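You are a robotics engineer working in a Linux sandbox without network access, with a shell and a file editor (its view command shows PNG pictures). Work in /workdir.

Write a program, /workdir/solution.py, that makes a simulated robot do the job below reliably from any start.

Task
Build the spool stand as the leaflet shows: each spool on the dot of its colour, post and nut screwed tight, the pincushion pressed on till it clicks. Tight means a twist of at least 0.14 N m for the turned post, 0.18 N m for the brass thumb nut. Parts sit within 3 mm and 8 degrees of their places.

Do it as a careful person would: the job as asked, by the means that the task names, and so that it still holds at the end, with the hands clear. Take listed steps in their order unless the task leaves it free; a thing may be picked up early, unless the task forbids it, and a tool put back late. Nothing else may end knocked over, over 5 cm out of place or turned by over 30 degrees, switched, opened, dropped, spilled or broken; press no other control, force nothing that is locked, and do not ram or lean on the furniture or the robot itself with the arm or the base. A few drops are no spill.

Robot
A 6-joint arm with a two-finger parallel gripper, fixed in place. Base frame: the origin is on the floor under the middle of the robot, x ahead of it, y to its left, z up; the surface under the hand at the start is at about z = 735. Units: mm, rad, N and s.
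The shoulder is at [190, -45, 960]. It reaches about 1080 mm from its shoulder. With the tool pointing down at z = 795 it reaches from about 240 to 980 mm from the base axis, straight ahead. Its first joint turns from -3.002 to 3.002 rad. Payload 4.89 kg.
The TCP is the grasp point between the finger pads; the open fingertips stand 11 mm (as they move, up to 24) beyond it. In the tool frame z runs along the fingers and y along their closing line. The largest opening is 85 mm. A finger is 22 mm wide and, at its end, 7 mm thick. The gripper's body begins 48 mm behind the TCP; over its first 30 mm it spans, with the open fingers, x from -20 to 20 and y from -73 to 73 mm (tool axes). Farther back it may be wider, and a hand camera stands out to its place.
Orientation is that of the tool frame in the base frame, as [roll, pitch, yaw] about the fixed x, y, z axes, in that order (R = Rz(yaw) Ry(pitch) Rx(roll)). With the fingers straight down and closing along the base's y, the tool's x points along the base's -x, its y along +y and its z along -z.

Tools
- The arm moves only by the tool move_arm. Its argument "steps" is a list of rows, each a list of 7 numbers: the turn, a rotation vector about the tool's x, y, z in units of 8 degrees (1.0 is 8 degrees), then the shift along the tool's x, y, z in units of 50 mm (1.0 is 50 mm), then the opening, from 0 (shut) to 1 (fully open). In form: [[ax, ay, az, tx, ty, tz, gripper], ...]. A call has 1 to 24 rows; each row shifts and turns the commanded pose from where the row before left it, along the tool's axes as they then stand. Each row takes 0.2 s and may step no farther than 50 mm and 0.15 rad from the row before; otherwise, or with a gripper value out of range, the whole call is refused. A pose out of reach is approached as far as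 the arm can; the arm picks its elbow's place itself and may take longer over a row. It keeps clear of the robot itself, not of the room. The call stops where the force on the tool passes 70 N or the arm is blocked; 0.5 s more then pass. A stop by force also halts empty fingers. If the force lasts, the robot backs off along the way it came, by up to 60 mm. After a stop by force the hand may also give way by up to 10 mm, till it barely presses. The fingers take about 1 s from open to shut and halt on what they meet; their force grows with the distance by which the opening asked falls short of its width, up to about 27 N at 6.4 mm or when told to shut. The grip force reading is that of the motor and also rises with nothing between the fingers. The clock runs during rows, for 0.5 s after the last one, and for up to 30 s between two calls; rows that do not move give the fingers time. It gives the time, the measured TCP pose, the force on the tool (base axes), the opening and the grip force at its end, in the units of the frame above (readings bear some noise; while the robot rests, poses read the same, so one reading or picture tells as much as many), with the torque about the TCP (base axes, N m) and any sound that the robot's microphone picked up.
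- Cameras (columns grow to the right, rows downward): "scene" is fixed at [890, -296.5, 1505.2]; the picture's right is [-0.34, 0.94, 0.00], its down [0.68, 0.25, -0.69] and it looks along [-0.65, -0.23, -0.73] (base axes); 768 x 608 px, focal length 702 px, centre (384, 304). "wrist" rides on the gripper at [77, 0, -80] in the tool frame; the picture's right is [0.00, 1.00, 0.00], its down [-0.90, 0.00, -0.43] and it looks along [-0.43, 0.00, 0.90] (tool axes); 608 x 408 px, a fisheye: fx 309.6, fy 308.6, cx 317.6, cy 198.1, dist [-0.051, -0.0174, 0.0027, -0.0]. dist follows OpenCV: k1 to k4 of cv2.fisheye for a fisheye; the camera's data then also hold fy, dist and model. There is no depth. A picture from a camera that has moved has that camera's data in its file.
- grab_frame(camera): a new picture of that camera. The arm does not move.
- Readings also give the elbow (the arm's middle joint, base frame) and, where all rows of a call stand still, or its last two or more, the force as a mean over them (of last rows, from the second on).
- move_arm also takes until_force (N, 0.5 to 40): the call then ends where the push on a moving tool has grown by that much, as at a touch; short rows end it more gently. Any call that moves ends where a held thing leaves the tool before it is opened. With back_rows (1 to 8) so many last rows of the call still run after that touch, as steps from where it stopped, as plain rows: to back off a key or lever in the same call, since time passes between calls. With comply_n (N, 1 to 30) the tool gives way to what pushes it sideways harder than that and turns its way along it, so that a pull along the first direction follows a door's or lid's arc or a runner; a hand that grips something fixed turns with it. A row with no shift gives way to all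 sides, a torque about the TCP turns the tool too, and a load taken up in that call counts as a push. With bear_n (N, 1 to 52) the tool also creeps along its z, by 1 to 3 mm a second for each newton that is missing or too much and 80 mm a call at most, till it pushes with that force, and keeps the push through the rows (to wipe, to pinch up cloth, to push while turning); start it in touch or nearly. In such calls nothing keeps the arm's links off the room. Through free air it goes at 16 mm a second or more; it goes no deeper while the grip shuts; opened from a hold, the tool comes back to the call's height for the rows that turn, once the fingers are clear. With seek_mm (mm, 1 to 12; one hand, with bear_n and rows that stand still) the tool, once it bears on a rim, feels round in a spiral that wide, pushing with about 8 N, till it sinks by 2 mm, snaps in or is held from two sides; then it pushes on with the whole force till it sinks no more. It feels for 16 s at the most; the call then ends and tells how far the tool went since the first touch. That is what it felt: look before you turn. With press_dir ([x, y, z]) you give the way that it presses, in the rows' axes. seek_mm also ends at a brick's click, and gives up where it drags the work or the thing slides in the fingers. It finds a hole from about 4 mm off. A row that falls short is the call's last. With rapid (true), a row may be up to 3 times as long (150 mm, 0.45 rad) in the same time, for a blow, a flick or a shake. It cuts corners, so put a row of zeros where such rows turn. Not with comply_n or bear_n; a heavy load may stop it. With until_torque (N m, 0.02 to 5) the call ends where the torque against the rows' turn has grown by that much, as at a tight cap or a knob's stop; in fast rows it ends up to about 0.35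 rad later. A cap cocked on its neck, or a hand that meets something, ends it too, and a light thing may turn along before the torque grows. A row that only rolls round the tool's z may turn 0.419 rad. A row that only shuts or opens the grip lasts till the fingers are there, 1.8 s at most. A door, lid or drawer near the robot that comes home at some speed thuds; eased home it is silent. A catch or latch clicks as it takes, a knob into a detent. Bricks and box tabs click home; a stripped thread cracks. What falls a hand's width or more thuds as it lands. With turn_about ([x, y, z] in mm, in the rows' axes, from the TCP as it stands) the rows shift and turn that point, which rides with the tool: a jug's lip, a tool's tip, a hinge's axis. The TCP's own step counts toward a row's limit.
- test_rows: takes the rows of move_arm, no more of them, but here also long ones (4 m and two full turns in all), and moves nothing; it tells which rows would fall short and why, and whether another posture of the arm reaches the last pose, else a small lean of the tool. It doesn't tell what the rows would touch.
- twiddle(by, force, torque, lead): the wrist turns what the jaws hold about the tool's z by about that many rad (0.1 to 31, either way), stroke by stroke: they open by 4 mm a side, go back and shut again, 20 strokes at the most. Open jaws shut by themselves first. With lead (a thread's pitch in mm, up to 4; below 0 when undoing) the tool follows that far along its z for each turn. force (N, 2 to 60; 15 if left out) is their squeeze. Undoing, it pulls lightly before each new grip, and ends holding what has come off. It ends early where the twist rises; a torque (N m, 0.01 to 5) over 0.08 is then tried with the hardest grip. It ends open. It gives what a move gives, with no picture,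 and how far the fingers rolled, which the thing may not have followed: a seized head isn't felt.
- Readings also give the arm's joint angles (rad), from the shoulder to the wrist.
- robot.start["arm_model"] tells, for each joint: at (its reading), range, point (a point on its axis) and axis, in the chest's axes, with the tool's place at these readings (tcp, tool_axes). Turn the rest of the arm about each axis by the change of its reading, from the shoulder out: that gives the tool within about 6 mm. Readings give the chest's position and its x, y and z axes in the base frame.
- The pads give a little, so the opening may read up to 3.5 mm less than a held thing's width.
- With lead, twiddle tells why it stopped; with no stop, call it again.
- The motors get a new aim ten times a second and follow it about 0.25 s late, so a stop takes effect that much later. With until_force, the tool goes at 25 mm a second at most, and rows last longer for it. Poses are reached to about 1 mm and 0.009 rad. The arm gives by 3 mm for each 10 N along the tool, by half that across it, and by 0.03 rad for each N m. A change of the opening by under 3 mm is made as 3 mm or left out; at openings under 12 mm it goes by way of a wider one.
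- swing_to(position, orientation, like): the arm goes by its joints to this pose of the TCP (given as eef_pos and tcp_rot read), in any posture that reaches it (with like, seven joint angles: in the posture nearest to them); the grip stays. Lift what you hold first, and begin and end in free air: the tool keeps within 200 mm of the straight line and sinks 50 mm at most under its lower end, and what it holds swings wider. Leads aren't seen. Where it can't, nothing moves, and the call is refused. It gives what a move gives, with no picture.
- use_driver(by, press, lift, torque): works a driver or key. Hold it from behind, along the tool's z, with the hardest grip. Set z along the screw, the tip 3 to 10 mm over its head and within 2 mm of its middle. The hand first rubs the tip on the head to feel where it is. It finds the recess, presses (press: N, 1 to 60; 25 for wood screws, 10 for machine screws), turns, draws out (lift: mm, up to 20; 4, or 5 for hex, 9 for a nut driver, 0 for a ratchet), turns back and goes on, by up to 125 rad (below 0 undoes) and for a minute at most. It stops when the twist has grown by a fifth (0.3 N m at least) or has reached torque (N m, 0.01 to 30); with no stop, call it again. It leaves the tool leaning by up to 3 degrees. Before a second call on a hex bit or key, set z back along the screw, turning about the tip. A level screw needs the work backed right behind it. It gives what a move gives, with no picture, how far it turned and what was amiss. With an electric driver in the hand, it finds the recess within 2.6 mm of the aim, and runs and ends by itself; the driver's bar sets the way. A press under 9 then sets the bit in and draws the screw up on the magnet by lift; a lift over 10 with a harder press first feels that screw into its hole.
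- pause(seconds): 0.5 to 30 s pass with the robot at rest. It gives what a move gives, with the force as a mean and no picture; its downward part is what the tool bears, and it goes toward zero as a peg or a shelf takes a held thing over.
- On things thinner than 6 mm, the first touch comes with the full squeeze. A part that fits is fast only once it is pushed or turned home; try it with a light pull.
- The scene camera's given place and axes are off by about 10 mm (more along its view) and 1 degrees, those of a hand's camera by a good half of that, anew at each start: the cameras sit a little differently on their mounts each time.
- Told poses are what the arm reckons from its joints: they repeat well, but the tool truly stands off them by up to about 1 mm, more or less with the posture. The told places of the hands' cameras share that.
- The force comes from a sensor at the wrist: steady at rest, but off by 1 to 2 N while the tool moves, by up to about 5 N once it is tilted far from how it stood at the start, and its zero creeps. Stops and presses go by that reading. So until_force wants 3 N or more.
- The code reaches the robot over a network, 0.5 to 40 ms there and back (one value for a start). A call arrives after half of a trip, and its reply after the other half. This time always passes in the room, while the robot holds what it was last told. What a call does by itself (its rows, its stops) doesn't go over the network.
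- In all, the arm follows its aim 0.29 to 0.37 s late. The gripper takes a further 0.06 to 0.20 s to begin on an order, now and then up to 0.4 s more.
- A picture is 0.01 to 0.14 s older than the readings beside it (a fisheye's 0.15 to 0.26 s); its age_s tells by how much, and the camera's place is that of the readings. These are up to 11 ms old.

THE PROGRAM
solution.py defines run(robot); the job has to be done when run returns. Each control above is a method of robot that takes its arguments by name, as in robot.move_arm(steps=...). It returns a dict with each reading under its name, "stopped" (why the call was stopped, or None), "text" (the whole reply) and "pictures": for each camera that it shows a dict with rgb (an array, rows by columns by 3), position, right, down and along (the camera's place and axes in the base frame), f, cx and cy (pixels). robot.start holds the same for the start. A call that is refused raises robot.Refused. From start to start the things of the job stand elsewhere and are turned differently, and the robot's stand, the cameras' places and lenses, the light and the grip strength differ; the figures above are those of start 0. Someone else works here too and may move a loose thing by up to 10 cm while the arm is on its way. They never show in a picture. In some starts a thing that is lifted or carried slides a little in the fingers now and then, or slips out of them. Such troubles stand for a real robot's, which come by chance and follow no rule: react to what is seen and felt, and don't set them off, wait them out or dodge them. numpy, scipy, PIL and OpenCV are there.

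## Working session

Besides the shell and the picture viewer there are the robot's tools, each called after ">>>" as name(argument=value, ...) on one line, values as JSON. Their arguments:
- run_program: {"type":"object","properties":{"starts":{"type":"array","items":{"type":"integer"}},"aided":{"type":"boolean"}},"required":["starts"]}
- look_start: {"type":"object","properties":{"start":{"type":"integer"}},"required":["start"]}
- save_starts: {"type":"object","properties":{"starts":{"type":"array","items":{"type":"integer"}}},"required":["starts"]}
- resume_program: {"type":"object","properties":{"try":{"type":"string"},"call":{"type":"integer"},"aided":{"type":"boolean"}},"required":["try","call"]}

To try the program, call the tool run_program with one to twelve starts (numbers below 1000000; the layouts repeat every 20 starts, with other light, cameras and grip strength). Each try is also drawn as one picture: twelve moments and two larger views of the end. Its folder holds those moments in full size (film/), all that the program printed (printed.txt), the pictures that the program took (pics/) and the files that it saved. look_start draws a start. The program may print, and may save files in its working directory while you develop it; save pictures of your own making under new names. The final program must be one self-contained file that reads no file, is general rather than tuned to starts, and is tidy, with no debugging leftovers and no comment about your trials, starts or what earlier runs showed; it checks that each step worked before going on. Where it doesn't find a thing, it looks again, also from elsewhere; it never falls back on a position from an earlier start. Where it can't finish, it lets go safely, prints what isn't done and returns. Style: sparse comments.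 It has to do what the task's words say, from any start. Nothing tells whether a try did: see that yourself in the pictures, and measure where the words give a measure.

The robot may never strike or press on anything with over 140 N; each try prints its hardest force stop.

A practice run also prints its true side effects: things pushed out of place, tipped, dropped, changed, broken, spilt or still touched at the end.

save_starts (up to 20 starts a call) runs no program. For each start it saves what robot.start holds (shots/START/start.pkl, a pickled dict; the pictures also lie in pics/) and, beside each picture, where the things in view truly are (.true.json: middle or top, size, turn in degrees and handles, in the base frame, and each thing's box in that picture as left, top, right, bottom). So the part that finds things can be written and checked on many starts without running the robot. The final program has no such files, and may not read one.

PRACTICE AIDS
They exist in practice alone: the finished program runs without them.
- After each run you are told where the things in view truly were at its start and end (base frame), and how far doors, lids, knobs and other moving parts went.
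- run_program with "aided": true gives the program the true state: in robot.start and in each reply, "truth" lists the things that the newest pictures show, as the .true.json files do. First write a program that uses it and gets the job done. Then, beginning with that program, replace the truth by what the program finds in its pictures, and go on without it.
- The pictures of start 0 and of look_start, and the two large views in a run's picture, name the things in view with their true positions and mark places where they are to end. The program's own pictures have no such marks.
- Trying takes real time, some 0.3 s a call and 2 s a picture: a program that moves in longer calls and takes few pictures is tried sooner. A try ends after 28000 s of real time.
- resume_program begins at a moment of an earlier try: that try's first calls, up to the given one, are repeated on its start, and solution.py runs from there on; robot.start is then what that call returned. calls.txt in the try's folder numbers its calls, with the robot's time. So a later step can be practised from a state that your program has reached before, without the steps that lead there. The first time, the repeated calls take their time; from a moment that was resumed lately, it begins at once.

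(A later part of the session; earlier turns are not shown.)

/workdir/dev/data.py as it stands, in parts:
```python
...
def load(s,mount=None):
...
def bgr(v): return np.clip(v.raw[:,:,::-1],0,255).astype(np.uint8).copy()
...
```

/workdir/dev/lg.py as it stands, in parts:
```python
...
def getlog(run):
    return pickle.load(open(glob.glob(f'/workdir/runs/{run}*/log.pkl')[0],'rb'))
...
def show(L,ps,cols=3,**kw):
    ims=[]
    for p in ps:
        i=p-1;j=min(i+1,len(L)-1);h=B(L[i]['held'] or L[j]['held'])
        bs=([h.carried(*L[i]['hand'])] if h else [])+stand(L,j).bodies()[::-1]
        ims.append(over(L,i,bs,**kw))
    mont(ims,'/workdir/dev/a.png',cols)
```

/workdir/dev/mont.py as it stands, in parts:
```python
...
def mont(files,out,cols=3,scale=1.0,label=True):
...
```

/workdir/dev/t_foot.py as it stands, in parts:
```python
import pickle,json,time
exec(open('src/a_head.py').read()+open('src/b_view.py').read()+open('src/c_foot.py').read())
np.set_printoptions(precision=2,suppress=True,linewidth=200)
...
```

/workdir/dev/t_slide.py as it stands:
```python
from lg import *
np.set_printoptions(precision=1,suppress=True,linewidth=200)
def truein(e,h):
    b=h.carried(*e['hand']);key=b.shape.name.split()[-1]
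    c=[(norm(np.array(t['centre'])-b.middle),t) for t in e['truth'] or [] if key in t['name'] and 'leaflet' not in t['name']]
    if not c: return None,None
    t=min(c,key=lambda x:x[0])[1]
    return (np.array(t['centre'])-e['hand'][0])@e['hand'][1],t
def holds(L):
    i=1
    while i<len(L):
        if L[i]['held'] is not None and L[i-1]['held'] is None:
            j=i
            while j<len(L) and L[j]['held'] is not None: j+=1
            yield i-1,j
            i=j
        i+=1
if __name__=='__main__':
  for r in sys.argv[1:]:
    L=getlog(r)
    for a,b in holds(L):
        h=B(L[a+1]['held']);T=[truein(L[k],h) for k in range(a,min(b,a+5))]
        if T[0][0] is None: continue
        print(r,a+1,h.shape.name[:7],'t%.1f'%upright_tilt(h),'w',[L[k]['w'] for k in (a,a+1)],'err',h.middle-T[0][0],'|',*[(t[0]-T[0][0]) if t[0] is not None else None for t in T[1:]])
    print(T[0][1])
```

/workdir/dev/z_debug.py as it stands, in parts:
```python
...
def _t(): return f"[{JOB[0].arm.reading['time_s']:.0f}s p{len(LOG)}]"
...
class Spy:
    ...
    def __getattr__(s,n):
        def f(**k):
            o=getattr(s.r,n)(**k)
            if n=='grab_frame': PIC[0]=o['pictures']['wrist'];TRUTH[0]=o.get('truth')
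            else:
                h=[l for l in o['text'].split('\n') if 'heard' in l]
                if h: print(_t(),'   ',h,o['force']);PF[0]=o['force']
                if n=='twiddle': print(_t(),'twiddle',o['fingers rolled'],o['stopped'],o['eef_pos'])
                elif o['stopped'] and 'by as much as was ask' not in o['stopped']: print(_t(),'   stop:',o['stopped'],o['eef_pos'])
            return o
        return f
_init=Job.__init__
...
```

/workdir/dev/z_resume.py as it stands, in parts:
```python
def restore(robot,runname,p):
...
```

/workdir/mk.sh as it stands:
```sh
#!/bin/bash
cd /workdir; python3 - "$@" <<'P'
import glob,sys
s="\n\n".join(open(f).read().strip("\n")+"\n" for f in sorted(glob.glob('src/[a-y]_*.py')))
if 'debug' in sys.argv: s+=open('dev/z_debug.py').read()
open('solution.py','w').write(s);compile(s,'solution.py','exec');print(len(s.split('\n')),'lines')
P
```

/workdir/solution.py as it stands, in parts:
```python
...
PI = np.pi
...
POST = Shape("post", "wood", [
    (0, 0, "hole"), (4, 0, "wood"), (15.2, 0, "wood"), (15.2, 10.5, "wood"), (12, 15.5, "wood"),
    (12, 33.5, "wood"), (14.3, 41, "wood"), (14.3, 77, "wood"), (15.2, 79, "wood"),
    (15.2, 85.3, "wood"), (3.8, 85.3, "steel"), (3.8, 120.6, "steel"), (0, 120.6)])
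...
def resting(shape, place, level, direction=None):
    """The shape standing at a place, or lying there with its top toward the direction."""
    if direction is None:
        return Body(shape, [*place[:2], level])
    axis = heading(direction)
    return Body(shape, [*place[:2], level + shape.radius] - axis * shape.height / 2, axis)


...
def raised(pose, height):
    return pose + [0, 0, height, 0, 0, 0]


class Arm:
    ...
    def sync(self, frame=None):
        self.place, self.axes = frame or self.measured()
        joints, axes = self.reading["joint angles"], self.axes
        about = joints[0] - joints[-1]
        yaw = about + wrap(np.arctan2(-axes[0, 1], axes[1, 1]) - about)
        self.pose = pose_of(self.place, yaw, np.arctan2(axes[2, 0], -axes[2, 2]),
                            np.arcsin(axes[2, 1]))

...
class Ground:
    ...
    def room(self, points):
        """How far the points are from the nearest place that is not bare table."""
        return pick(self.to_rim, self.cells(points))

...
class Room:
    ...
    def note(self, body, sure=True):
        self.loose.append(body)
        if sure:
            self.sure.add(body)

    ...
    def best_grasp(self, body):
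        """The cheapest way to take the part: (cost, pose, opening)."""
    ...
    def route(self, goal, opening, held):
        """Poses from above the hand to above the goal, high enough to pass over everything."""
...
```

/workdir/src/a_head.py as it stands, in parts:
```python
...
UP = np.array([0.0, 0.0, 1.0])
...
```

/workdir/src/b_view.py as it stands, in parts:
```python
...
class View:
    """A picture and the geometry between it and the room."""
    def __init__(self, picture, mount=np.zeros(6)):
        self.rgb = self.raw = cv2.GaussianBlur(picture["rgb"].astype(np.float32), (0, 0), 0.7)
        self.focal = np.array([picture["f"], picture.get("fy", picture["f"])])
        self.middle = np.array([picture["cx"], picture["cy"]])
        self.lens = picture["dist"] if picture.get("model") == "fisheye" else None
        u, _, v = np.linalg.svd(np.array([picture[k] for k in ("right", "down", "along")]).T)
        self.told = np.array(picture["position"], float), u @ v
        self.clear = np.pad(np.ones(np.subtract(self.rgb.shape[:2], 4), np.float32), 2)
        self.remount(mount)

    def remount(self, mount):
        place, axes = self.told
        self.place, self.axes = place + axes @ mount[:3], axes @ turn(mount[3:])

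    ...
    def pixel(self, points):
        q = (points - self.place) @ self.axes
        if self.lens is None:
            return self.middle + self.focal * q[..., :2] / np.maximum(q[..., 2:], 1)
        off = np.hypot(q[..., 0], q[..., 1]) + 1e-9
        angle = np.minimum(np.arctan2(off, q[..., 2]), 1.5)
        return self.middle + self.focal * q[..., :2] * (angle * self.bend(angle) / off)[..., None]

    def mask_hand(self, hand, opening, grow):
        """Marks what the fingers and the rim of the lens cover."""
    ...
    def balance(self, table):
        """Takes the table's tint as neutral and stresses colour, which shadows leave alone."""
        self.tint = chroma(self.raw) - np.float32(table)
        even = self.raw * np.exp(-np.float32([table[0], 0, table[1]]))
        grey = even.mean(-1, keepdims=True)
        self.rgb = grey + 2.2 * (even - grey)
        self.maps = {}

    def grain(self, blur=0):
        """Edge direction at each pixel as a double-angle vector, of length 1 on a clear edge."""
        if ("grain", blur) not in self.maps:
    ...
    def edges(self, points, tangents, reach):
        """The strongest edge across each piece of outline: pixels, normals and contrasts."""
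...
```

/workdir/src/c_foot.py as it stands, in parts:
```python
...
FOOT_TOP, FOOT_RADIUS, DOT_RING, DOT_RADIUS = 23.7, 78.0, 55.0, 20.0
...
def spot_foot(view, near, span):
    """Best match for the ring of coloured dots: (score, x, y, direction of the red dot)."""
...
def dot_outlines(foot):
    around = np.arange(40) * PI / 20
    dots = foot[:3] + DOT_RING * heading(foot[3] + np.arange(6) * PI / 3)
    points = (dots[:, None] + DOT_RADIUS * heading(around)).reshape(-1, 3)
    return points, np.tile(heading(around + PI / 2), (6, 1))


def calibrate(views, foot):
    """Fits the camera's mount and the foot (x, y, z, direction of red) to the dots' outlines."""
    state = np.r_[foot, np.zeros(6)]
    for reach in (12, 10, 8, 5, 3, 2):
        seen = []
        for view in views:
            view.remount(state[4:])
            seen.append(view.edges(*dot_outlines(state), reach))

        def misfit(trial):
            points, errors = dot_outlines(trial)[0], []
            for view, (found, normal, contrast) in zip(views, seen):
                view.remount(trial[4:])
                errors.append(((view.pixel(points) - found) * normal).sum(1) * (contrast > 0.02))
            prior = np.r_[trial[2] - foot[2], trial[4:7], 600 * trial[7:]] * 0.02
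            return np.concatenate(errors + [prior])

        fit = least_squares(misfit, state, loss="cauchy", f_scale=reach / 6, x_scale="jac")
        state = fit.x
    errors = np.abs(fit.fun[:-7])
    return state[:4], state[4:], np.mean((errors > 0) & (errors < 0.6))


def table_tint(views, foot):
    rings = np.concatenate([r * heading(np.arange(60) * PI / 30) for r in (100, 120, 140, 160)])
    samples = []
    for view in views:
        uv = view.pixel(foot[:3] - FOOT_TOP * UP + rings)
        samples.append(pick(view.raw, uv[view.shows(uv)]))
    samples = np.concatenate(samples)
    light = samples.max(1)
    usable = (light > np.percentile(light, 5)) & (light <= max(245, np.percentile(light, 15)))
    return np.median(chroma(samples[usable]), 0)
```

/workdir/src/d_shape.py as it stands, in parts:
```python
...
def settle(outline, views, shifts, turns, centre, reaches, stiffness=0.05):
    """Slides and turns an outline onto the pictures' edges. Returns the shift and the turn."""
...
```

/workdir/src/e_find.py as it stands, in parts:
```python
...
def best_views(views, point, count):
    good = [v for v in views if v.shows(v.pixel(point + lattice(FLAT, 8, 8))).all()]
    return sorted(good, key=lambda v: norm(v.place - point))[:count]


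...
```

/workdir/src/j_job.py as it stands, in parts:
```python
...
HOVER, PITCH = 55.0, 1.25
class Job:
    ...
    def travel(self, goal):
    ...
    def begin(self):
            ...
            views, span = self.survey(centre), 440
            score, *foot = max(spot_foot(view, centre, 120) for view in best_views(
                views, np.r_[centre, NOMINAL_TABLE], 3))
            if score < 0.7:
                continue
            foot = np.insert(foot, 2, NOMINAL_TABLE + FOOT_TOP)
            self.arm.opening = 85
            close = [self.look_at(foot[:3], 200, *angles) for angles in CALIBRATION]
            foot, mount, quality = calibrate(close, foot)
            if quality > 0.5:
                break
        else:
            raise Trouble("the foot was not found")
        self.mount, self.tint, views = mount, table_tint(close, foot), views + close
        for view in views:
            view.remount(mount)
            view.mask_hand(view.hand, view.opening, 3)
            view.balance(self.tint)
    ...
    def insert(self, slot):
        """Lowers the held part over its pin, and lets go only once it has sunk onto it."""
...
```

>>> run_program(starts=[0,1,9], aided=true)

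```text
start 0: the program ran to its end; ended at 111 s after 61 calls; force stops 0; side effects: none; picture: runs/023_start0/film.png
truly, at the start (base frame, mm): red wooden spool middle [479.0, -517.0, 755.0], turned 24.0 degrees; orange wooden spool middle [318.0, -690.0, 755.0], turned 39.0 degrees; yellow wooden spool middle [494.0, -411.0, 755.0], turned 90.0 degrees; green wooden spool middle [466.0, -464.0, 755.0], turned 6.0 degrees; blue wooden spool middle [566.0, -421.0, 755.0], turned 162.0 degrees; purple wooden spool middle [497.0, -671.0, 755.0], turned 86.0 degrees; upper tier middle [159.0, -562.0, 747.0], turned -177.0 degrees; wound steel bobbin middle [613.0, -647.0, 741.0], turned 156.0 degrees; wound steel bobbin middle [412.0, -356.0, 741.0], turned -22.0 degrees; wound steel bobbin middle [240.0, -439.0, 741.0], turned -104.0 degrees; wound steel bobbin middle [537.0, -493.0, 741.0], turned 101.0 degrees; china thimble middle [187.0, -644.0, 747.0], turned 92.0 degrees; turned post middle [41.0, -641.0, 750.0], turned -29.0 degrees; brass thumb nut middle [304.0, -366.0, 749.0], turned 32.0 degrees; pincushion top middle [153.0, -380.0, 754.0], turned -91.0 degrees; grooved post middle [-15.0, -520.0, 806.0], turned 180.0 degrees
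truly, at the end (base frame, mm): red wooden spool middle [479.0, -517.0, 755.0], turned 24.0 degrees; orange wooden spool middle [318.0, -690.0, 755.0], turned 39.0 degrees; yellow wooden spool middle [494.0, -411.0, 755.0], turned 90.0 degrees; green wooden spool middle [466.0, -464.0, 755.0], turned 6.0 degrees; blue wooden spool middle [566.0, -421.0, 755.0], turned 162.0 degrees; purple wooden spool middle [497.0, -671.0, 755.0], turned 86.0 degrees; upper tier middle [159.0, -562.0, 747.0], turned -177.0 degrees; wound steel bobbin middle [613.0, -647.0, 741.0], turned 156.0 degrees; wound steel bobbin middle [412.0, -356.0, 741.0], turned -22.0 degrees; wound steel bobbin middle [240.0, -439.0, 741.0], turned -104.0 degrees; wound steel bobbin middle [537.0, -493.0, 741.0], turned 101.0 degrees; china thimble middle [187.0, -644.0, 747.0], turned 92.0 degrees; turned post middle [93.0, -450.0, 750.0], turned -136.0 degrees; brass thumb nut middle [304.0, -366.0, 749.0], turned 32.0 degrees; pincushion top middle [153.0, -380.0, 754.0], turned -91.0 degrees; grooved post middle [-15.0, -520.0, 806.0], turned 180.0 degrees
[41s p11] STOCK pos_(47,-650) upp(157,-568) pin(144,-382) nut?_(303,-371) red(477,-514) ora(321,-692) yel(489,-409) gre(463,-462) blu?(562,-416) pur(498,-667) thi(188,-650) bob(236,-442) bob(406,-356) bob_(296,-159) bob?(536,-489)
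[76s p12]  confirm post 0.44 [  42.9 -641.9  749.5] d [-3.7  7.9  0. ]  err[ 1.9 -0.9 -0.5] tilt90
[84s p13] TAKE post w 30.4 0.43 held [-20.2  -0.2  17.6] tilt 1.57 pose [1.1 0.  0.3]
[97s p13] SET DOWN [  89.4 -455.9  749.5] [-0.7  0.7  0. ]
post: the arm stopped: out of reach
post: the arm stopped: out of reach
post: the arm stopped: out of reach
post: the arm stopped: out of reach
post: the arm stopped: out of reach
post: the arm stopped: out of reach
post: the arm stopped: out of reach
post: the arm stopped: out of reach
post: the arm stopped: out of reach
post: the arm stopped: out of reach
Stopping: the post could not be put in place
Not done: post, red spool, orange spool, yellow spool, green spool, blue spool, purple spool, upper tier, nut, bobbin, bobbin, bobbin, bobbin, thimble, pincushion
cpu 58

start 1: the program ran to its end; ended at 1166 s after 712 calls; force stops 0; side effects: none; picture: runs/023_start1/film.png
truly, at the start (base frame, mm): red wooden spool middle [657.0, -514.0, 755.0], turned 163.0 degrees; orange wooden spool middle [366.0, -426.0, 755.0], turned 84.0 degrees; yellow wooden spool middle [593.0, -501.0, 755.0], turned 124.0 degrees; green wooden spool middle [618.0, -589.0, 755.0], turned -82.0 degrees; blue wooden spool middle [586.0, -415.0, 755.0], turned -157.0 degrees; purple wooden spool middle [705.0, -590.0, 755.0], turned -29.0 degrees; upper tier middle [194.0, -614.0, 747.0], turned -100.0 degrees; wound steel bobbin middle [474.0, -440.0, 741.0], turned -165.0 degrees; wound steel bobbin middle [709.0, -446.0, 741.0], turned -95.0 degrees; wound steel bobbin middle [416.0, -446.0, 741.0], turned 115.0 degrees; wound steel bobbin middle [518.0, -723.0, 741.0], turned 135.0 degrees; china thimble middle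 [93.0, -489.0, 747.0], turned -140.0 degrees; turned post middle [294.0, -449.0, 750.0], turned 120.0 degrees; brass thumb nut middle [331.0, -729.0, 749.0], turned 125.0 degrees; pincushion top middle [167.0, -480.0, 754.0], turned -73.0 degrees; stand foot middle [450.0, -585.0, 763.0], turned 180.0 degrees
truly, at the end (base frame, mm): red wooden spool middle [450.0, -531.0, 779.0], turned 162.0 degrees; orange wooden spool middle [402.0, -557.0, 779.0], turned 159.0 degrees; green wooden spool middle [448.0, -640.0, 779.0], turned -8.0 degrees; blue wooden spool middle [497.0, -613.0, 779.0], turned -142.0 degrees; purple wooden spool middle [497.0, -559.0, 779.0], turned 179.0 degrees; upper tier middle [449.0, -585.0, 857.0], turned -179.0 degrees; wound steel bobbin middle [449.0, -544.0, 858.0], turned -164.0 degrees; wound steel bobbin middle [474.0, -618.0, 858.0], turned -20.0 degrees; wound steel bobbin middle [425.0, -620.0, 858.0], turned -170.0 degrees; wound steel bobbin middle [410.0, -573.0, 858.0], turned -134.0 degrees; china thimble middle [487.0, -573.0, 864.0], turned -154.0 degrees; turned post middle [449.0, -585.0, 820.0], turned 22.0 degrees; brass thumb nut middle [449.0, -585.0, 891.0], turned 104.0 degrees; pincushion top middle [449.0, -585.0, 924.0], turned 18.0 degrees; stand foot middle [449.0, -585.0, 763.0], turned 179.0 degrees; spool stand leaflet middle [501.0, -879.0, 868.0], turned -177.0 degrees
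nd True 0.67 [ 448.7 -586.   757.5] d [-0.4 -0.3 -0.5] red 90.0 tw 1.1
[1078s p117]   track free 0.29 [-5.   0.   5.1] 6deg slid 0.29 0.2   err[ 0.8 -1.7  0.1] tilt0
[1078s p117]   stand True 0.64 [ 448.6 -586.1  757.3] d [-0.2 -0.1 -0.2] red 90.0 tw 1.1
[1085s p118]   track free 0.35 [-4.7  0.  11.6] 18deg slid 0.23 0.0   err[ 0.2 -1.4  0.1] tilt0
[1085s p118]  depth 15.6 of 17.2 F [-1.2, -0.9, 0.3] off [-0.2 -0.2  1.6]
[1089s p119]   stand True 0.61 [ 448.5 -586.1  757.6] d [-0.1  0.   0.3] red 90.0 tw 1.1
[1089s p119]  seen True 0.51 [0.2 0.5 0. ]  err[-0.3 -1.4 -1.2] tilt0
[1096s p120]  confirm thimble 0.59 [  94.3 -489.4  746.5] d [-1.   2.2  0. ]  err[ 1.3 -0.4 -0.5] tilt0
[1103s p121] TAKE thimble w 18.0 0.50 held [ 4.7 -0.4 29.1] tilt -0.30 pose [-2.6 -0.3  0. ]
[1110s p122]   track free 0.44 [-1.9  0.   2.8] 8deg slid 0.46 -0.0   err[ 1.6 -0.9 -0.7] tilt0
[1110s p122]   stand True 0.76 [ 448.4 -586.9  757.3] d [-0.1 -0.8 -0.3] red 90.0 tw 1.1
[1114s p123]   track free 0.44 [-2.5 -0.   3.3] 8deg slid 0.43 -0.0   err[ 1.6 -0.3 -0.9] tilt0
[1114s p123]   stand True 0.74 [ 448.6 -586.8  757.3] d [0.2 0.1 0.1] red 90.0 tw 1.4
[1121s p124]   track free 0.55 [-1.1 -0.   1.4] 1deg slid 0.54 -0.1   err[ 2.  -0.2 -0.4] tilt0
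[1121s p124]  depth 16.0 of 17.2 F [-0.8, -0.4, 1.4] off [-0.8  0.6  1.2]
[1125s p125]   stand True 0.68 [ 448.6 -586.8  757.2] d [-0.  -0.  -0.2] red 90.0 tw 1.4
[1125s p125]  seen True 0.66 [-0.6 -0.9  0. ]  err[ 1.   0.1 -1.8] tilt0
[1131s p126]  confirm pincushion 0.64 [ 166.8 -481.   754.6] d [0.8 0.4 0. ]  err[-0.2 -1.   0.6] tilt0
[1138s p127] TAKE pincushion w 48.0 0.54 held [-0.7 -0.3 24.8] tilt 0.00 pose [-2.9  0.  -0. ]
[1145s p128]   track free 0.62 [-0.5 -0.   0.2] 2deg slid 0.60 -0.1   err[ 0.7 -2.1 -0.6] tilt0
[1145s p128]   stand True 0.60 [ 449.4 -586.2  757.9] d [0.8 0.6 0.7] red 90.0 tw 1.4
[1148s p129]   track free 0.55 [-0.7 -0.   0.4] 1deg slid 0.54 0.0   err[ 0.9 -1.2  0.2] tilt0
[1148s p129]   stand True 0.60 [ 449.8 -586.4  758. ] d [ 0.3 -0.2  0.1] red 90.0 tw 1.4
[1154s p130]   track free 0.54 [-0.6 -0.   0.3] 1deg slid 0.53 -0.1   err[ 1.  -1.7  0. ] tilt1
[1154s p130]  depth 8.1 of 9.0 F [-1.5, -0.7, 1.3] off [0.5 0.1 0.9]
[1159s p130]     ['heard: snap'] [-1.0, -0.9, 16.8]
[1160s p130] PRESS True [-1.0, -0.9, 16.8]
[1164s p131]   stand True 0.62 [ 449.5 -586.8  757.4] d [-0.3 -0.4 -0.6] red 90.0 tw 1.4
[1164s p131]  seen True 0.71 [ 0.7 -0.4  0. ]  err[ 0.5 -1.8 -1.5] tilt0
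The spool stand is built.
cpu 74

start 9: the program ran to its end; ended at 180 s after 137 calls; force stops 0; side effects: none; picture: runs/023_start9/film.png
truly, at the start (base frame, mm): red wooden spool middle [565.0, -468.0, 755.0], turned 30.0 degrees; orange wooden spool middle [429.0, -472.0, 755.0], turned -91.0 degrees; yellow wooden spool middle [503.0, -746.0, 755.0], turned -27.0 degrees; green wooden spool middle [706.0, -566.0, 755.0], turned -79.0 degrees; blue wooden spool middle [689.0, -507.0, 755.0], turned -132.0 degrees; purple wooden spool middle [745.0, -668.0, 755.0], turned 164.0 degrees; upper tier middle [315.0, -590.0, 747.0], turned -180.0 degrees; wound steel bobbin middle [358.0, -427.0, 741.0], turned -34.0 degrees; wound steel bobbin middle [617.0, -678.0, 741.0], turned -76.0 degrees; wound steel bobbin middle [609.0, -401.0, 741.0], turned -122.0 degrees; wound steel bobbin middle [684.0, -723.0, 741.0], turned -104.0 degrees; china thimble middle [481.0, -472.0, 747.0], turned -176.0 degrees; turned post middle [195.0, -727.0, 750.0], turned 161.0 degrees; brass thumb nut middle [351.0, -495.0, 749.0], turned -174.0 degrees; pincushion top middle [173.0, -445.0, 754.0], turned 55.0 degrees; grooved post middle [135.0, -570.0, 806.0], turned 180.0 degrees
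truly, at the end (base frame, mm): red wooden spool middle [565.0, -468.0, 755.0], turned 30.0 degrees; orange wooden spool middle [429.0, -472.0, 755.0], turned -91.0 degrees; yellow wooden spool middle [503.0, -746.0, 755.0], turned -27.0 degrees; green wooden spool middle [706.0, -566.0, 755.0], turned -79.0 degrees; blue wooden spool middle [689.0, -507.0, 755.0], turned -132.0 degrees; purple wooden spool middle [745.0, -668.0, 755.0], turned 164.0 degrees; upper tier middle [315.0, -590.0, 747.0], turned -180.0 degrees; wound steel bobbin middle [358.0, -427.0, 741.0], turned -34.0 degrees; wound steel bobbin middle [617.0, -678.0, 741.0], turned -76.0 degrees; wound steel bobbin middle [609.0, -401.0, 741.0], turned -122.0 degrees; wound steel bobbin middle [684.0, -723.0, 741.0], turned -104.0 degrees; china thimble middle [481.0, -472.0, 747.0], turned -176.0 degrees; turned post middle [195.0, -727.0, 750.0], turned 161.0 degrees; brass thumb nut middle [351.0, -495.0, 749.0], turned -174.0 degrees; pincushion top middle [173.0, -445.0, 754.0], turned 55.0 degrees; stand foot middle [500.0, -585.0, 763.0], turned 180.0 degrees
Stopping: the foot was not found
Not done: all
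cpu 10
```

```bash
cd /workdir && tail -22 runs/023_start0/calls.txt | cut -c1-260; grep -v -E "track|stand True" runs/023_start1/printed.txt | grep -v -E "confirm|TAKE|seen True" | cut -c1-200; python3 dev/t_slide.py 023_start1 | cut -c1-170
```

```text
40 81.5 s move_arm
41 82.7 s move_arm
42 83.7 s pause
43 83.7 s grab_frame
44 86.8 s move_arm
45 90.6 s move_arm
46 91.6 s move_arm
47 94.4 s move_arm
48 95.5 s move_arm
49 96.7 s move_arm
50 100.4 s move_arm
51 101.3 s move_arm
52 102.2 s move_arm
53 103.1 s move_arm
54 104.0 s move_arm
55 104.8 s move_arm
56 105.7 s move_arm
57 106.6 s move_arm
58 107.5 s move_arm
59 108.4 s move_arm
60 109.8 s move_arm
61 111.2 s move_arm
[43s p11] STOCK pos_(294,-452) upp(194,-616) pin(166,-481) nut_(332,-730) red(659,-513) ora(365,-427) yel(594,-501) gre(619,-589) blu(586,-415) pur(707,-590) thi(95,-492) bob(474,-441) bob(519,-723) b
[101s p16]  depth 5.5 of 5.5 F [-1.2, -1.8, 0.4] off [-0.  -0.1 -0. ]
[113s p18] twiddle 18.326 None [450.1, -585.3, 848.9]
[181s p18] twiddle 6.318 the twist at the wrist rose to the torque asked for [449.8, -584.8, 848.7]
-0.01 0.07 0.08 0.13 0.16 0.19 0.22 0.22 0.23 0.23 0.43 [281s p19] TIGHT 0.43
[314s p25]  depth 32.0 of 32.1 F [-0.8, 0.3, 0.6] off [-0.  -0.4  0.1]
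[350s p31]  depth 32.0 of 32.1 F [-0.4, 0.4, 0.4] off [ 0.8 -0.1  0.1]
[387s p37]  depth 32.1 of 32.1 F [-0.5, 0.5, 0.2] off [-0.3  0.3 -0. ]
[430s p43]  depth 32.3 of 32.1 F [0.2, 0.2, -0.2] off [ 0.3  0.3 -0.2]
[466s p49]  depth 33.3 of 32.1 F [-0.2, 0.7, 3.3] off [ 0.1  0.1 -1.2]
purple spool: the purple spool is not where it was
[491s p54] STOCK upp(194,-616) pin(166,-481) nut_(332,-730) thi(95,-492) bob(474,-441) bob(519,-723) bob(416,-447) bob(710,-446) pur(694,-518)
[503s p56]    stop: stopped in row 8: the held thing left the tool; the commanded pose is now the measured one [615.5, -534.1, 809.9]
purple spool: the purple spool slipped out
[522s p59] STOCK upp(194,-616) pin(166,-481) nut_(332,-730) thi(95,-492) bob(474,-441) bob(519,-723) bob(416,-447) bob(710,-446) pur(653,-537)
[558s p64]  depth 32.0 of 32.1 F [-0.5, -0.4, 0.4] off [ 0.1 -0.6  0.1]
[575s p67]    stop: stopped in row 5: the held thing left the tool; the commanded pose is now the measured one [322.6, -638.1, 863.0]
upper tier: the upper tier slipped out
[591s p70] STOCK pin(166,-481) nut_(332,-730) thi(95,-492) bob(474,-441) bob(519,-723) bob(416,-447) bob(710,-446) upp(257,-627)
[624s p75]  depth 41.7 of 35.3 F [-1.6, 1.0, 2.8] off [ 0.5  0.2 -6.4]
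[663s p81] SET DOWN [ 269.5 -686.1  748.3] [ 0.7 -0.7 -0. ]
[688s p86]  depth -0.5 of 3.8 F [-1.1, -1.6, 0.2] off [0.8 0.3 4.3]
[694s p88]  depth -0.5 of 3.8 F [-1.3, -1.2, 0.0] off [ 1.2 -0.4  4.3]
[702s p90]  depth 3.8 of 3.8 F [2.5, -1.4, 0.5] off [-1.2  0.7 -0. ]
[714s p92] twiddle 18.326 None [449.8, -585.3, 907.0]
[783s p92] twiddle 15.708 None [449.9, -585.2, 904.2]
[846s p92] twiddle 3.543 the twist at the wrist rose to the torque asked for [449.3, -585.0, 903.5]
0.01 0.12 0.15 0.16 0.16 0.18 0.17 0.16 0.17 0.21 0.14 0.18 0.25 0.31 0.35 [949s p93] TIGHT 0.34
[980s p100]  depth 16.6 of 17.2 F [-2.0, 0.3, 0.4] off [-0.3  0.3  0.6]
[1014s p106]  depth 16.5 of 17.2 F [-1.6, 0.0, 0.7] off [-0.2  0.1  0.7]
[1046s p112]  depth 16.2 of 17.2 F [-1.4, 0.0, 0.4] off [-0.4 -0.   1. ]
[1085s p118]  depth 15.6 of 17.2 F [-1.2, -0.9, 0.3] off [-0.2 -0.2  1.6]
[1121s p124]  depth 16.0 of 17.2 F [-0.8, -0.4, 1.4] off [-0.8  0.6  1.2]
[1154s p130]  depth 8.1 of 9.0 F [-1.5, -0.7, 1.3] off [0.5 0.1 0.9]
[1159s p130]     ['heard: snap'] [-1.0, -0.9, 16.8]
[1160s p130] PRESS True [-1.0, -0.9, 16.8]
The spool stand is built.
cpu 74
023_start1 13 post t-0.8 w [30.0, 29.6] err [-0.7 -0.5 -0.6] | [-0.8 -1.4 -1. ] [-1.3 -1.1 -0.9] [-1.1 -0.6 -1. ]
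023_start1 22 red spo t0.0 w [28.4, 28.4] err [-0.7 -0.5  0.4] | [-0.6 -0.1 -0.4] [-0.1 -0.1 -0.4] [-0.8 -0.5 -0.1]
023_start1 28 orange  t-0.0 w [29.2, 29.2] err [-1.   0.4  0.4] | [0.3 1.1 0.5] [ 0.3  0.9 -0.2] [0.1 1.2 0.3]
023_start1 34 yellow  t-0.0 w [28.8, 28.8] err [-1.3 -0.   0.4] | [-0.4  0.3 -0.7] [-1.1 -0.4 -0. ] [-1.2  0.4  0.1]
023_start1 40 green s t-0.0 w [30.0, 30.0] err [ 0.7 -1.6  0.4] | [-1.1 -1.   0.2] [-0.4 -1.   0.5] [-0.9 -0.9  0.2]
023_start1 46 blue sp t0.0 w [30.0, 30.0] err [0.6 0.7 0.4] | [ 0.1 -0.2  0.6] [ 0.8 -0.   0. ] [ 1.1 -0.2 -0. ]
023_start1 61 purple  t-0.0 w [29.6, 29.6] err [ 0.8 -1.5  0.4] | [ 0.6 -1.9 -0.1] [ 0.8 -1.8 -0.3] [ 0.9 -2.2 -0.3]
023_start1 72 upper t t-0.0 w [23.2, 22.4] err [ 0.1 -0.9  1.3] | [ 1.1 -1.3  0.6] [ 0.9 -0.8 -0.1] [ 1.3 -1.  -0. ]
023_start1 83 nut t-0.8 w [27.2, 27.2] err [-1.4 -0.3 -0.4] | [-2.1 -0.9 -1.1] [-1.9 -0.6 -1. ] [-1.5 -1.  -1.2] [-1.  -1.  -1.1]
023_start1 97 bobbin t0.0 w [19.6, 19.6] err [-0.6  0.9  0.3] | [-0.2  0.8 -0.2] [-0.1  0.3 -0.2] [0.1 0.2 0.1]
023_start1 103 bobbin t0.0 w [20.4, 20.4] err [-0.   0.9  0.3] | [0.5 1.6 0.5] [0.1 1.  0.3] [-0.3  1.8  0.4]
023_start1 109 bobbin t0.0 w [20.4, 20.4] err [ 0.  -1.1  0.3] | [-1.  -0.9 -0.2] [-1.3 -0.8 -0.2] [-0.3 -0.8  0.1]
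023_start1 115 bobbin t0.0 w [20.4, 20.4] err [0.4 0.2 0.3] | [-1.1 -0.5 -0.1] [-1.4 -0.5  0.4] [-0.7 -0.7  0.5]
023_start1 121 thimble t-0.3 w [18.0, 18.0] err [1.1 1.3 0.2] | [-0.4 -0.  -0.1] [-0.5  0.7 -0.3] [-0.7  0.6  0.3]
023_start1 127 pincush t0.0 w [48.0, 48.0] err [-1.1  1.9  0.4] | [ 1.1  1.9 -0.2] [0.3 1.4 0.6] [0.8 1.4 0.4]
{'name': 'pincushion top', 'centre': [166.0, -478.0, 755.0], 'size': [48.0, 48.0, 39.0], 'yaw': -72.0, 'tilt': 0, 'foot_top_z': [735.0, 774.0]}
```

```bash
cd /workdir && cat > dev/t_beg.py <<'E'
from lg import *
L=getlog(sys.argv[1]);ims=[]
for i,e in enumerate(L[:int(sys.argv[2])]):
    im=e['pic']['rgb'][:,:,::-1].copy();cv2.putText(im,str(i+1),(4,20),0,.7,(255,255,255),2);ims.append(cv2.resize(im,None,fx=.6,fy=.6,interpolation=cv2.INTER_AREA))
    print(i+1,e['hand'][0],e['mount'],e['stand'] and e['stand'][:2])
mont(ims,'/workdir/dev/a.png',5)
E
python3 dev/t_beg.py 023_start9 24 | head -30; python3 dev/t_beg.py 023_start0 12 | tail -3; python3 -c "
import numpy as np;np.set_printoptions(precision=3,suppress=True)
for s in (0,1,9): print(np.load(f'/workdir/dev/cal{s}.npy'))"; python3 dev/t_beg.py 023_start9 24 >/dev/null
```

```text
1 [ 229.91 -531.78 1035.21] [0. 0. 0. 0. 0. 0.] None
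2 [ 228.53 -748.68 1034.17] [0. 0. 0. 0. 0. 0.] None
3 [ 439.88 -661.89 1034.87] [0. 0. 0. 0. 0. 0.] None
4 [ 584.17 -585.08 1035.4 ] [0. 0. 0. 0. 0. 0.] None
5 [ 676.96 -487.67 1034.3 ] [0. 0. 0. 0. 0. 0.] None
6 [ 489.46 -529.01 1034.96] [0. 0. 0. 0. 0. 0.] None
7 [ 483.95 -615.63  843.31] [0. 0. 0. 0. 0. 0.] None
8 [ 492.67 -569.04  868.64] [0. 0. 0. 0. 0. 0.] None
9 [ 518.14 -547.48  864.54] [0. 0. 0. 0. 0. 0.] None
10 [ 508.17 -575.13  866.35] [0. 0. 0. 0. 0. 0.] None
11 [ 507.12 -555.48  866.85] [0. 0. 0. 0. 0. 0.] None
12 [ 242.13 -510.87 1033.84] [0. 0. 0. 0. 0. 0.] None
13 [ 241.96 -728.97 1034.24] [0. 0. 0. 0. 0. 0.] None
14 [ 465.83 -671.87 1033.86] [0. 0. 0. 0. 0. 0.] None
15 [ 593.34 -570.27 1034.76] [0. 0. 0. 0. 0. 0.] None
16 [ 687.74 -468.7  1035.61] [0. 0. 0. 0. 0. 0.] None
17 [ 503.03 -508.46 1035.  ] [0. 0. 0. 0. 0. 0.] None
18 [ 479.82 -618.44  843.14] [0. 0. 0. 0. 0. 0.] None
19 [ 487.85 -573.61  867.86] [0. 0. 0. 0. 0. 0.] None
20 [ 515.1  -551.83  864.65] [0. 0. 0. 0. 0. 0.] None
21 [ 504.68 -578.91  866.84] [0. 0. 0. 0. 0. 0.] None
22 [ 503.31 -559.5   866.33] [0. 0. 0. 0. 0. 0.] None
23 [ 238.51 -516.91 1034.81] [0. 0. 0. 0. 0. 0.] None
24 [ 236.96 -732.93 1034.42] [0. 0. 0. 0. 0. 0.] None
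10 [ 352.84 -544.82  867.91] [0. 0. 0. 0. 0. 0.] None
11 [ 355.06 -528.84  866.4 ] [0. 0. 0. 0. 0. 0.] None
12 [  70.8  -615.98  821.54] [-4.61 -4.66 10.52  0.01  0.   -0.01] (array([ 349.44, -535.94,  758.02]), np.float64(1.5957785458947322))
[ 349.589 -535.916  757.895    1.579   -4.039   -4.427   10.526    0.011
   -0.001    0.002]
[ 450.358 -585.567  758.258    1.584   -5.401   -5.498   -2.466   -0.001
    0.004   -0.014]
[ 499.806 -585.23   757.983    1.576    2.012    6.896   -3.159   -0.01
   -0.001    0.002]
```

```bash
cd /workdir && cat dev/collect.py | head -40; cat > dev/t_c2.py <<'E'
from lg import *
np.set_printoptions(precision=3,suppress=True,linewidth=200)
def cal(L,a):
    V=[]
    for e in L[a:a+5]:
        v=View(e['pic']);v.mask_hand(e['hand'],e['w'],12);V.append(v)
    S=[]
    for e in L[a-6:a]:
        v=View(e['pic']);v.mask_hand(e['hand'],e['w'],12);S.append(v)
    c=np.mean([v.hand[0] for v in V],0)
    sc,*f=max(spot_foot(v,c,120) for v in best_views(S,np.r_[c[:2],735],3));f=np.insert(f,2,735+FOOT_TOP)
    foot,mount,q=calibrate(V,f);print('%.2f'%sc,f,'->',foot,mount,'%.2f'%q)
    for v in V:
        v.remount(mount);P,T=dot_outlines(foot);fd,n,c=v.edges(P,T,3);r=((fd-v.pixel(P))*n).sum(1);print('   seen %.2f good %.2f rms %.2f'%((c>.02).mean(),((c>.02)&(abs(r)<.6)).mean(),np.median(abs(r[c>.02]))),v.hand[0],[round(e['pic'].get('age_s',0),2) for e in L[a:a+1]])
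    return V,foot
if __name__=='__main__':
  for r in sys.argv[1:]:
    V,foot=cal(getlog(r),6)
  ims=[]
  for v in V:
    im=bgr(v)
    for p in v.pixel(dot_outlines(foot)[0]): cv2.circle(im,(int(round(p[0])),int(round(p[1]))),0,(255,255,255),-1)
    ims.append(im)
  mont(ims,'/workdir/dev/a.png',3)
E
python3 dev/t_c2.py 020 023_start1 023_start0 023_start9
```

```text
import pickle
def run(robot):
    arm=Arm(robot);log=[]
    sc,x,y,red=max(spot_foot(View(p),arm.place,700) for p in robot.start['pictures'].values())
    F=np.array([x,y,759.]);truth={}
    def shot(tag):
        arm.wait(.5);r=robot.grab_frame(camera='wrist');arm.reading=r
        for t in r['truth']: truth[t['name'],tuple(t['centre'])]=t
        log.append((tag,r['pictures']['wrist'],{k:v for k,v in r.items() if k!='pictures'},arm.pose.copy()))
    def camat(c,yaw,tilt): return pose_of(c-hand_axes(yaw,tilt)@[77,0,-80],yaw,tilt)
    arm.opening=0
    arm.move(pose_of([*arm.place[:2],1060],0))
    for dx,dy in ((-260,120),(-260,-100),(0,-100),(240,-100),(240,120),(0,120)):
        c=np.array([x+dx,y+dy,1130.])
        while arm.posture(camat(c,-PI/2,.25)) is None: c[:2]*=.96
        arm.move(camat(c,-PI/2,.25));shot('survey')
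    sc,x,y,red=spot_foot(View(log[-1][1]),F,150);F[:2]=x,y
    arm.opening=85
    for yaw,tilt in ((-1.57,.6),(-3.6,0),(-2.1,-.35),(-.5,0),(1.1,0.1)):
        ax=hand_axes(yaw,tilt);p=camat(F-200*ax@[-.35,0,.937],yaw,tilt)
        e=arm.move(p);e and print(yaw,e);shot('cal')
    arm.move(pose_of([*F[:2],1000],0))
    T=[t for t in truth.values() if any(n in t['name'] for n in('wooden spool','bobbin','thimble','turned post','thumb nut','upper tier','pincushion'))]
    T.sort(key=lambda t:np.arctan2(t['centre'][1]-F[1],t['centre'][0]-F[0]))
    arm.opening=44
    for t in T:
        c=np.array(t['centre']);yaw=-PI/2 if c[0]>F[0]-200 or c[1]<F[1]-120 else -2.6
        z=900 if c[0]<F[0]-230 else 860
        arm.move(pose_of([*arm.place[:2],950],arm.pose[3]),pose_of([*c[:2],950],yaw),pose_of([*c[:2],z],yaw));shot(t['name'])
    pickle.dump((log,list(truth.values())),open('log.pkl','wb'))
    print('n',len(T))
0.91 [ 396.665 -496.313  758.7      1.571] -> [ 399.324 -485.583  758.229    1.57 ] [ -3.206  -5.109 -12.738   0.003   0.013   0.002] 0.83
   seen 0.91 good 0.90 rms 0.10 [ 400.388 -563.324  843.922] [0.2]
   seen 0.92 good 0.90 rms 0.18 [ 391.637 -491.812  867.478] [0.2]
   seen 0.89 good 0.84 rms 0.13 [ 417.374 -469.483  863.327] [0.2]
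   seen 0.89 good 0.89 rms 0.15 [ 406.976 -498.539  866.966] [0.2]
   seen 0.90 good 0.89 rms 0.13 [ 406.949 -478.407  866.005] [0.2]
0.90 [ 457.854 -590.283  758.7      1.571] -> [ 450.452 -585.713  758.452    1.576] [-4.981 -5.167 -2.607  0.     0.002 -0.008] 0.76
   seen 0.88 good 0.87 rms 0.12 [ 457.838 -656.363  844.005] [0.23]
   seen 0.90 good 0.87 rms 0.20 [ 449.817 -587.937  866.522] [0.23]
   seen 0.88 good 0.85 rms 0.15 [ 474.38  -562.235  862.313] [0.23]
   seen 0.85 good 0.82 rms 0.17 [ 463.077 -590.615  867.708] [0.23]
   seen 0.81 good 0.75 rms 0.31 [ 464.156 -574.264  865.857] [0.23]
0.89 [ 349.034 -543.539  758.7      1.571] -> [ 349.479 -535.951  758.021    1.592] [-4.335 -4.719 10.544  0.009  0.001 -0.01 ] 0.70
   seen 0.84 good 0.72 rms 0.37 [ 348.772 -609.42   844.667] [0.17]
   seen 0.90 good 0.88 rms 0.15 [ 343.78  -541.873  867.384] [0.17]
   seen 0.86 good 0.68 rms 0.35 [ 364.721 -512.74   861.873] [0.17]
   seen 0.88 good 0.80 rms 0.33 [ 352.837 -544.822  867.911] [0.17]
   seen 0.89 good 0.82 rms 0.22 [ 355.059 -528.842  866.402] [0.17]
0.90 [ 498.008 -576.551  758.7      1.571] -> [ 502.681 -574.528  757.591    1.691] [ 5.417 -3.778 -1.054 -0.02  -0.012 -0.113] 0.26
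   seen 0.84 good 0.84 rms 0.14 [ 483.948 -615.625  843.313] [0.26]
   seen 0.24 good 0.10 rms 1.09 [ 492.674 -569.039  868.636] [0.26]
   seen 0.50 good 0.24 rms 0.65 [ 518.136 -547.48   864.54 ] [0.26]
   seen 0.21 good 0.08 rms 0.91 [ 508.168 -575.127  866.351] [0.26]
   seen 0.29 good 0.10 rms 0.93 [ 507.115 -555.483  866.845] [0.26]
```

```bash
cd /workdir && python3 - <<'E'
p='src/c_foot.py';s=open(p).read()
a=s.index('def calibrate(');b=s.index('def table_tint')
s=s[:a]+'''def fit_dots(view, near):
    """The foot (x, y, z, direction of red) as this picture alone has it, or None."""
    score, x, y, red = spot_foot(view, near, 40)
    centre = np.array([x, y, near[2]])
    points, tangents = dot_outlines(np.r_[centre, red])

    def outline(_, shift, axes):
        return centre + shift + (points - centre) @ axes.T, tangents @ axes.T

    if score > 0.6:
        shift, axes = settle(outline, [view], np.eye(3), [UP], centre, (8, 8, 6, 4, 3))
        return np.r_[centre + shift, red + np.arctan2(axes[1, 0], axes[0, 0])]


def calibrate(views, foot):
    """Fits the camera's mount and the foot to the dots' outlines: (foot, mount, quality)."""
    fits = [(view, fit_dots(view, foot)) for view in views]
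    seen = [(view, view.edges(*dot_outlines(fit), 4)) for view, fit in fits if fit is not None]
    state = np.r_[foot, np.zeros(6)]
    if len(seen) < 5:
        return foot, state[4:], 0

    def misfit(trial):
        points, errors = dot_outlines(trial)[0], []
        for view, (found, normal, contrast) in seen:
            view.remount(trial[4:])
            errors.append(((view.pixel(points) - found) * normal).sum(1) * (contrast > 0.02))
        prior = np.r_[trial[2] - foot[2], trial[4:7], 600 * trial[7:]] * 0.02
        return np.concatenate(errors + [prior])

    for scale in 3, 1, 0.6, 0.6:
        state = least_squares(misfit, state, loss="cauchy", f_scale=scale, x_scale="jac").x
        errors = np.abs(misfit(state)[:-7])
        seen = [(view, view.edges(*dot_outlines(state), 3)) for view, _ in seen]
    return state[:4], state[4:], np.mean((errors > 0) & (errors < 1))


'''+s[b:]
open(p,'w').write(s)
E
cat > dev/t_c3.py <<'E'
from lg import *
np.set_printoptions(precision=3,suppress=True,linewidth=200)
def go(name,V):
    for use in (V[6:11],V[:11]):
        for v in V: v.remount(np.zeros(6))
        c=np.mean([v.hand[0] for v in V[6:11]],0)
        sc,*f=max(spot_foot(v,c,120) for v in best_views(V[:6],np.r_[c[:2],735],3));f=np.insert(f,2,735+FOOT_TOP)
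        t0=time.time();foot,mount,q=calibrate(use,f);print(name if len(use)==5 else ' '*len(name),foot,mount,'%.2f %.1fs'%(q,time.time()-t0))
for r in sys.argv[1:]:
    if r.isdigit() and len(r)<3:
        V,T=load(int(r));V=V[:11]
        for v in V: v.rgb=v.raw;v.mask_hand(v.hand,v.w,12)
    else:
        V=[]
        for e in getlog(r)[:11]:
            v=View(e['pic']);v.mask_hand(e['hand'],e['w'],12);V.append(v)
    go(r,V)
E
python3 dev/t_c3.py 020 4 023_start1 1 023_start0 0 023_start9 9
```

```text
Traceback (most recent call last):
  File "/workdir/dev/t_c3.py", line 17, in <module>
    go(r,V)
    ~~^^^^^
  File "/workdir/dev/t_c3.py", line 8, in go
    t0=time.time();foot,mount,q=calibrate(use,f);print(name if len(use)==5 else ' '*len(name),foot,mount,'%.2f %.1fs'%(q,time.time()-t0))
                                ~~~~~~~~~^^^^^^^
  File "/workdir/src/c_foot.py", line 58, in calibrate
    fits = [(view, fit_dots(view, foot)) for view in views]
                   ~~~~~~~~^^^^^^^^^^^^
  File "/workdir/src/c_foot.py", line 52, in fit_dots
    shift, axes = settle(outline, [view], np.eye(3), [UP], centre, (8, 8, 6, 4, 3))
                  ~~~~~~^^^^^^^^^^^^^^^^^^^^^^^^^^^^^^^^^^^^^^^^^^^^^^^^^^^^^^^^^^^
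  File "/workdir/src/d_shape.py", line 209, in settle
    aligned = (pick(view.grain(), found) * edge_key(view, points, tangents)).sum(1)
                    ~~~~~~~~~~^^
  File "/workdir/src/b_view.py", line 123, in grain
    if ("grain", blur) not in self.maps:
                              ^^^^^^^^^
AttributeError: 'View' object has no attribute 'maps'
```

```bash
cd /workdir && python3 - <<'E'
p='src/b_view.py';s=open(p).read()
s=s.replace('''        self.remount(mount)

    def remount''','''        self.maps = {}
        self.remount(mount)

    def remount''')
open(p,'w').write(s)
E
python3 dev/t_c3.py 020 4 023_start1 1 023_start0 0 023_start9 9
```

```text
020 [ 396.665 -496.313  758.7      1.571] [0. 0. 0. 0. 0. 0.] 0.00 0.3s
    [ 396.665 -496.313  758.7      1.571] [0. 0. 0. 0. 0. 0.] 0.00 0.4s
4 [ 402.543 -494.46   758.7      1.571] [0. 0. 0. 0. 0. 0.] 0.00 0.3s
  [ 402.543 -494.46   758.7      1.571] [0. 0. 0. 0. 0. 0.] 0.00 0.4s
023_start1 [ 457.854 -590.283  758.7      1.571] [0. 0. 0. 0. 0. 0.] 0.00 0.2s
           [ 457.854 -590.283  758.7      1.571] [0. 0. 0. 0. 0. 0.] 0.00 0.4s
1 [ 456.143 -592.16   758.7      1.571] [0. 0. 0. 0. 0. 0.] 0.00 0.2s
  [ 456.143 -592.16   758.7      1.571] [0. 0. 0. 0. 0. 0.] 0.00 0.4s
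023_start0 [ 349.034 -543.539  758.7      1.571] [0. 0. 0. 0. 0. 0.] 0.00 0.3s
           [ 349.034 -543.539  758.7      1.571] [0. 0. 0. 0. 0. 0.] 0.00 0.4s
0 [ 347.243 -541.26   758.7      1.571] [0. 0. 0. 0. 0. 0.] 0.00 0.2s
  [ 347.243 -541.26   758.7      1.571] [0. 0. 0. 0. 0. 0.] 0.00 0.3s
023_start9 [ 498.008 -576.551  758.7      1.571] [0. 0. 0. 0. 0. 0.] 0.00 0.2s
           [ 498.008 -576.551  758.7      1.571] [0. 0. 0. 0. 0. 0.] 0.00 0.3s
9 [ 495.543 -575.96   758.7      1.571] [0. 0. 0. 0. 0. 0.] 0.00 0.2s
  [ 495.543 -575.96   758.7      1.571] [0. 0. 0. 0. 0. 0.] 0.00 0.4s
```

```bash
cd /workdir && sed -i 's/spot_foot(view, near, 40)/spot_foot(view, near, 120)/' src/c_foot.py && python3 dev/t_c3.py 020 4 023_start1 1 023_start0 0 023_start9 9
```

```text
020 [ 399.319 -485.588  758.25     1.571] [ -3.237  -5.009 -12.744   0.004   0.014   0.001] 0.88 0.5s
    [ 399.316 -485.578  758.233    1.571] [ -3.329  -5.211 -12.719   0.003   0.014   0.002] 0.86 1.0s
4 [ 399.24  -485.651  758.428    1.571] [ -3.31   -5.281 -12.847   0.002   0.014   0.002] 0.91 0.6s
  [ 399.237 -485.645  758.432    1.571] [ -3.367  -5.249 -12.84    0.002   0.014   0.002] 0.87 1.0s
023_start1 [ 450.449 -585.725  758.461    1.576] [-5.011 -5.125 -2.621  0.     0.002 -0.008] 0.87 0.6s
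           [ 450.464 -585.671  758.437    1.57 ] [-4.402 -5.392 -2.582 -0.001 -0.002 -0.002] 0.83 1.0s
1 [ 450.358 -585.559  758.237    1.583] [-5.404 -5.482 -2.451 -0.001  0.004 -0.013] 0.86 0.6s
  [ 450.425 -585.491  758.188    1.57 ] [-4.44  -5.584 -2.472 -0.001 -0.002 -0.002] 0.81 1.1s
023_start0 [ 349.469 -535.953  758.119    1.59 ] [-4.523 -4.412 10.471  0.01   0.002 -0.008] 0.86 0.6s
           [ 349.614 -535.93   758.02     1.568] [-3.875 -5.268 10.211  0.006 -0.003  0.014] 0.83 1.0s
0 [ 349.565 -535.93   757.946    1.582] [-4.159 -4.442 10.487  0.011 -0.    -0.   ] 0.87 0.6s
  [ 349.675 -535.803  757.714    1.567] [-3.831 -5.474 10.344  0.006 -0.003  0.014] 0.84 1.0s
023_start9 [ 499.888 -585.234  758.262    1.575] [ 2.052  7.091 -3.392 -0.01  -0.002  0.003] 0.90 0.6s
           [ 499.798 -585.226  758.233    1.572] [ 1.908  6.968 -3.197 -0.01  -0.002  0.007] 0.84 1.0s
9 [ 499.777 -585.239  758.004    1.575] [ 2.134  6.891 -3.18  -0.01  -0.002  0.003] 0.87 0.6s
  [ 499.726 -585.217  758.041    1.572] [ 1.935  6.596 -3.02  -0.012 -0.002  0.007] 0.82 0.8s
```

```bash
cd /workdir && python3 - <<'E'
p='src/j_job.py';s=open(p).read()
s=s.replace('''            foot, mount, quality = calibrate(close, foot)
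''','''            foot, mount, quality = calibrate(views + close, foot)
''')
open(p,'w').write(s)
p='dev/z_debug.py';s=open(p).read()
s=s.replace("            return o\n","                if 'out of reach' in o['text']: print(_t(),'REACH',o['text'][:400].replace('\\n',' | '),o['joint angles'],JOB[0].arm.pose)\n            return o\n")
open(p,'w').write(s)
E
./mk.sh debug; cat dev/z_resume.py >> solution.py; cat >> solution.py <<'E'
def _run(robot):
    j=restore(robot,'023_start0',11);room=j.room
    room.loose=[b for b in room.loose if b.shape is not POST]
    b=resting(POST,[89.4,-455.9],room.level,3*PI/4);room.note(b)
    np.set_printoptions(precision=2)
    print(j.arm.pose,j.arm.reading['joint angles'],j.arm.limits)
    c,pose,o=room.best_grasp(b);print(c,pose,o)
    path=room.route(raised(pose,HOVER),o,None);print(path)
    rows=[r for g in [*path,raised(pose,HOVER),pose] for r in j.arm.rows(g,400)];print(len(rows))
    r=robot.r.test_rows(steps=rows[:24]);print(r)
    j.arm.sync()
    try: j.travel(raised(pose,HOVER))
    except Trouble as t: print(t,j.arm.pose)
E
```

```text
1654 lines
```

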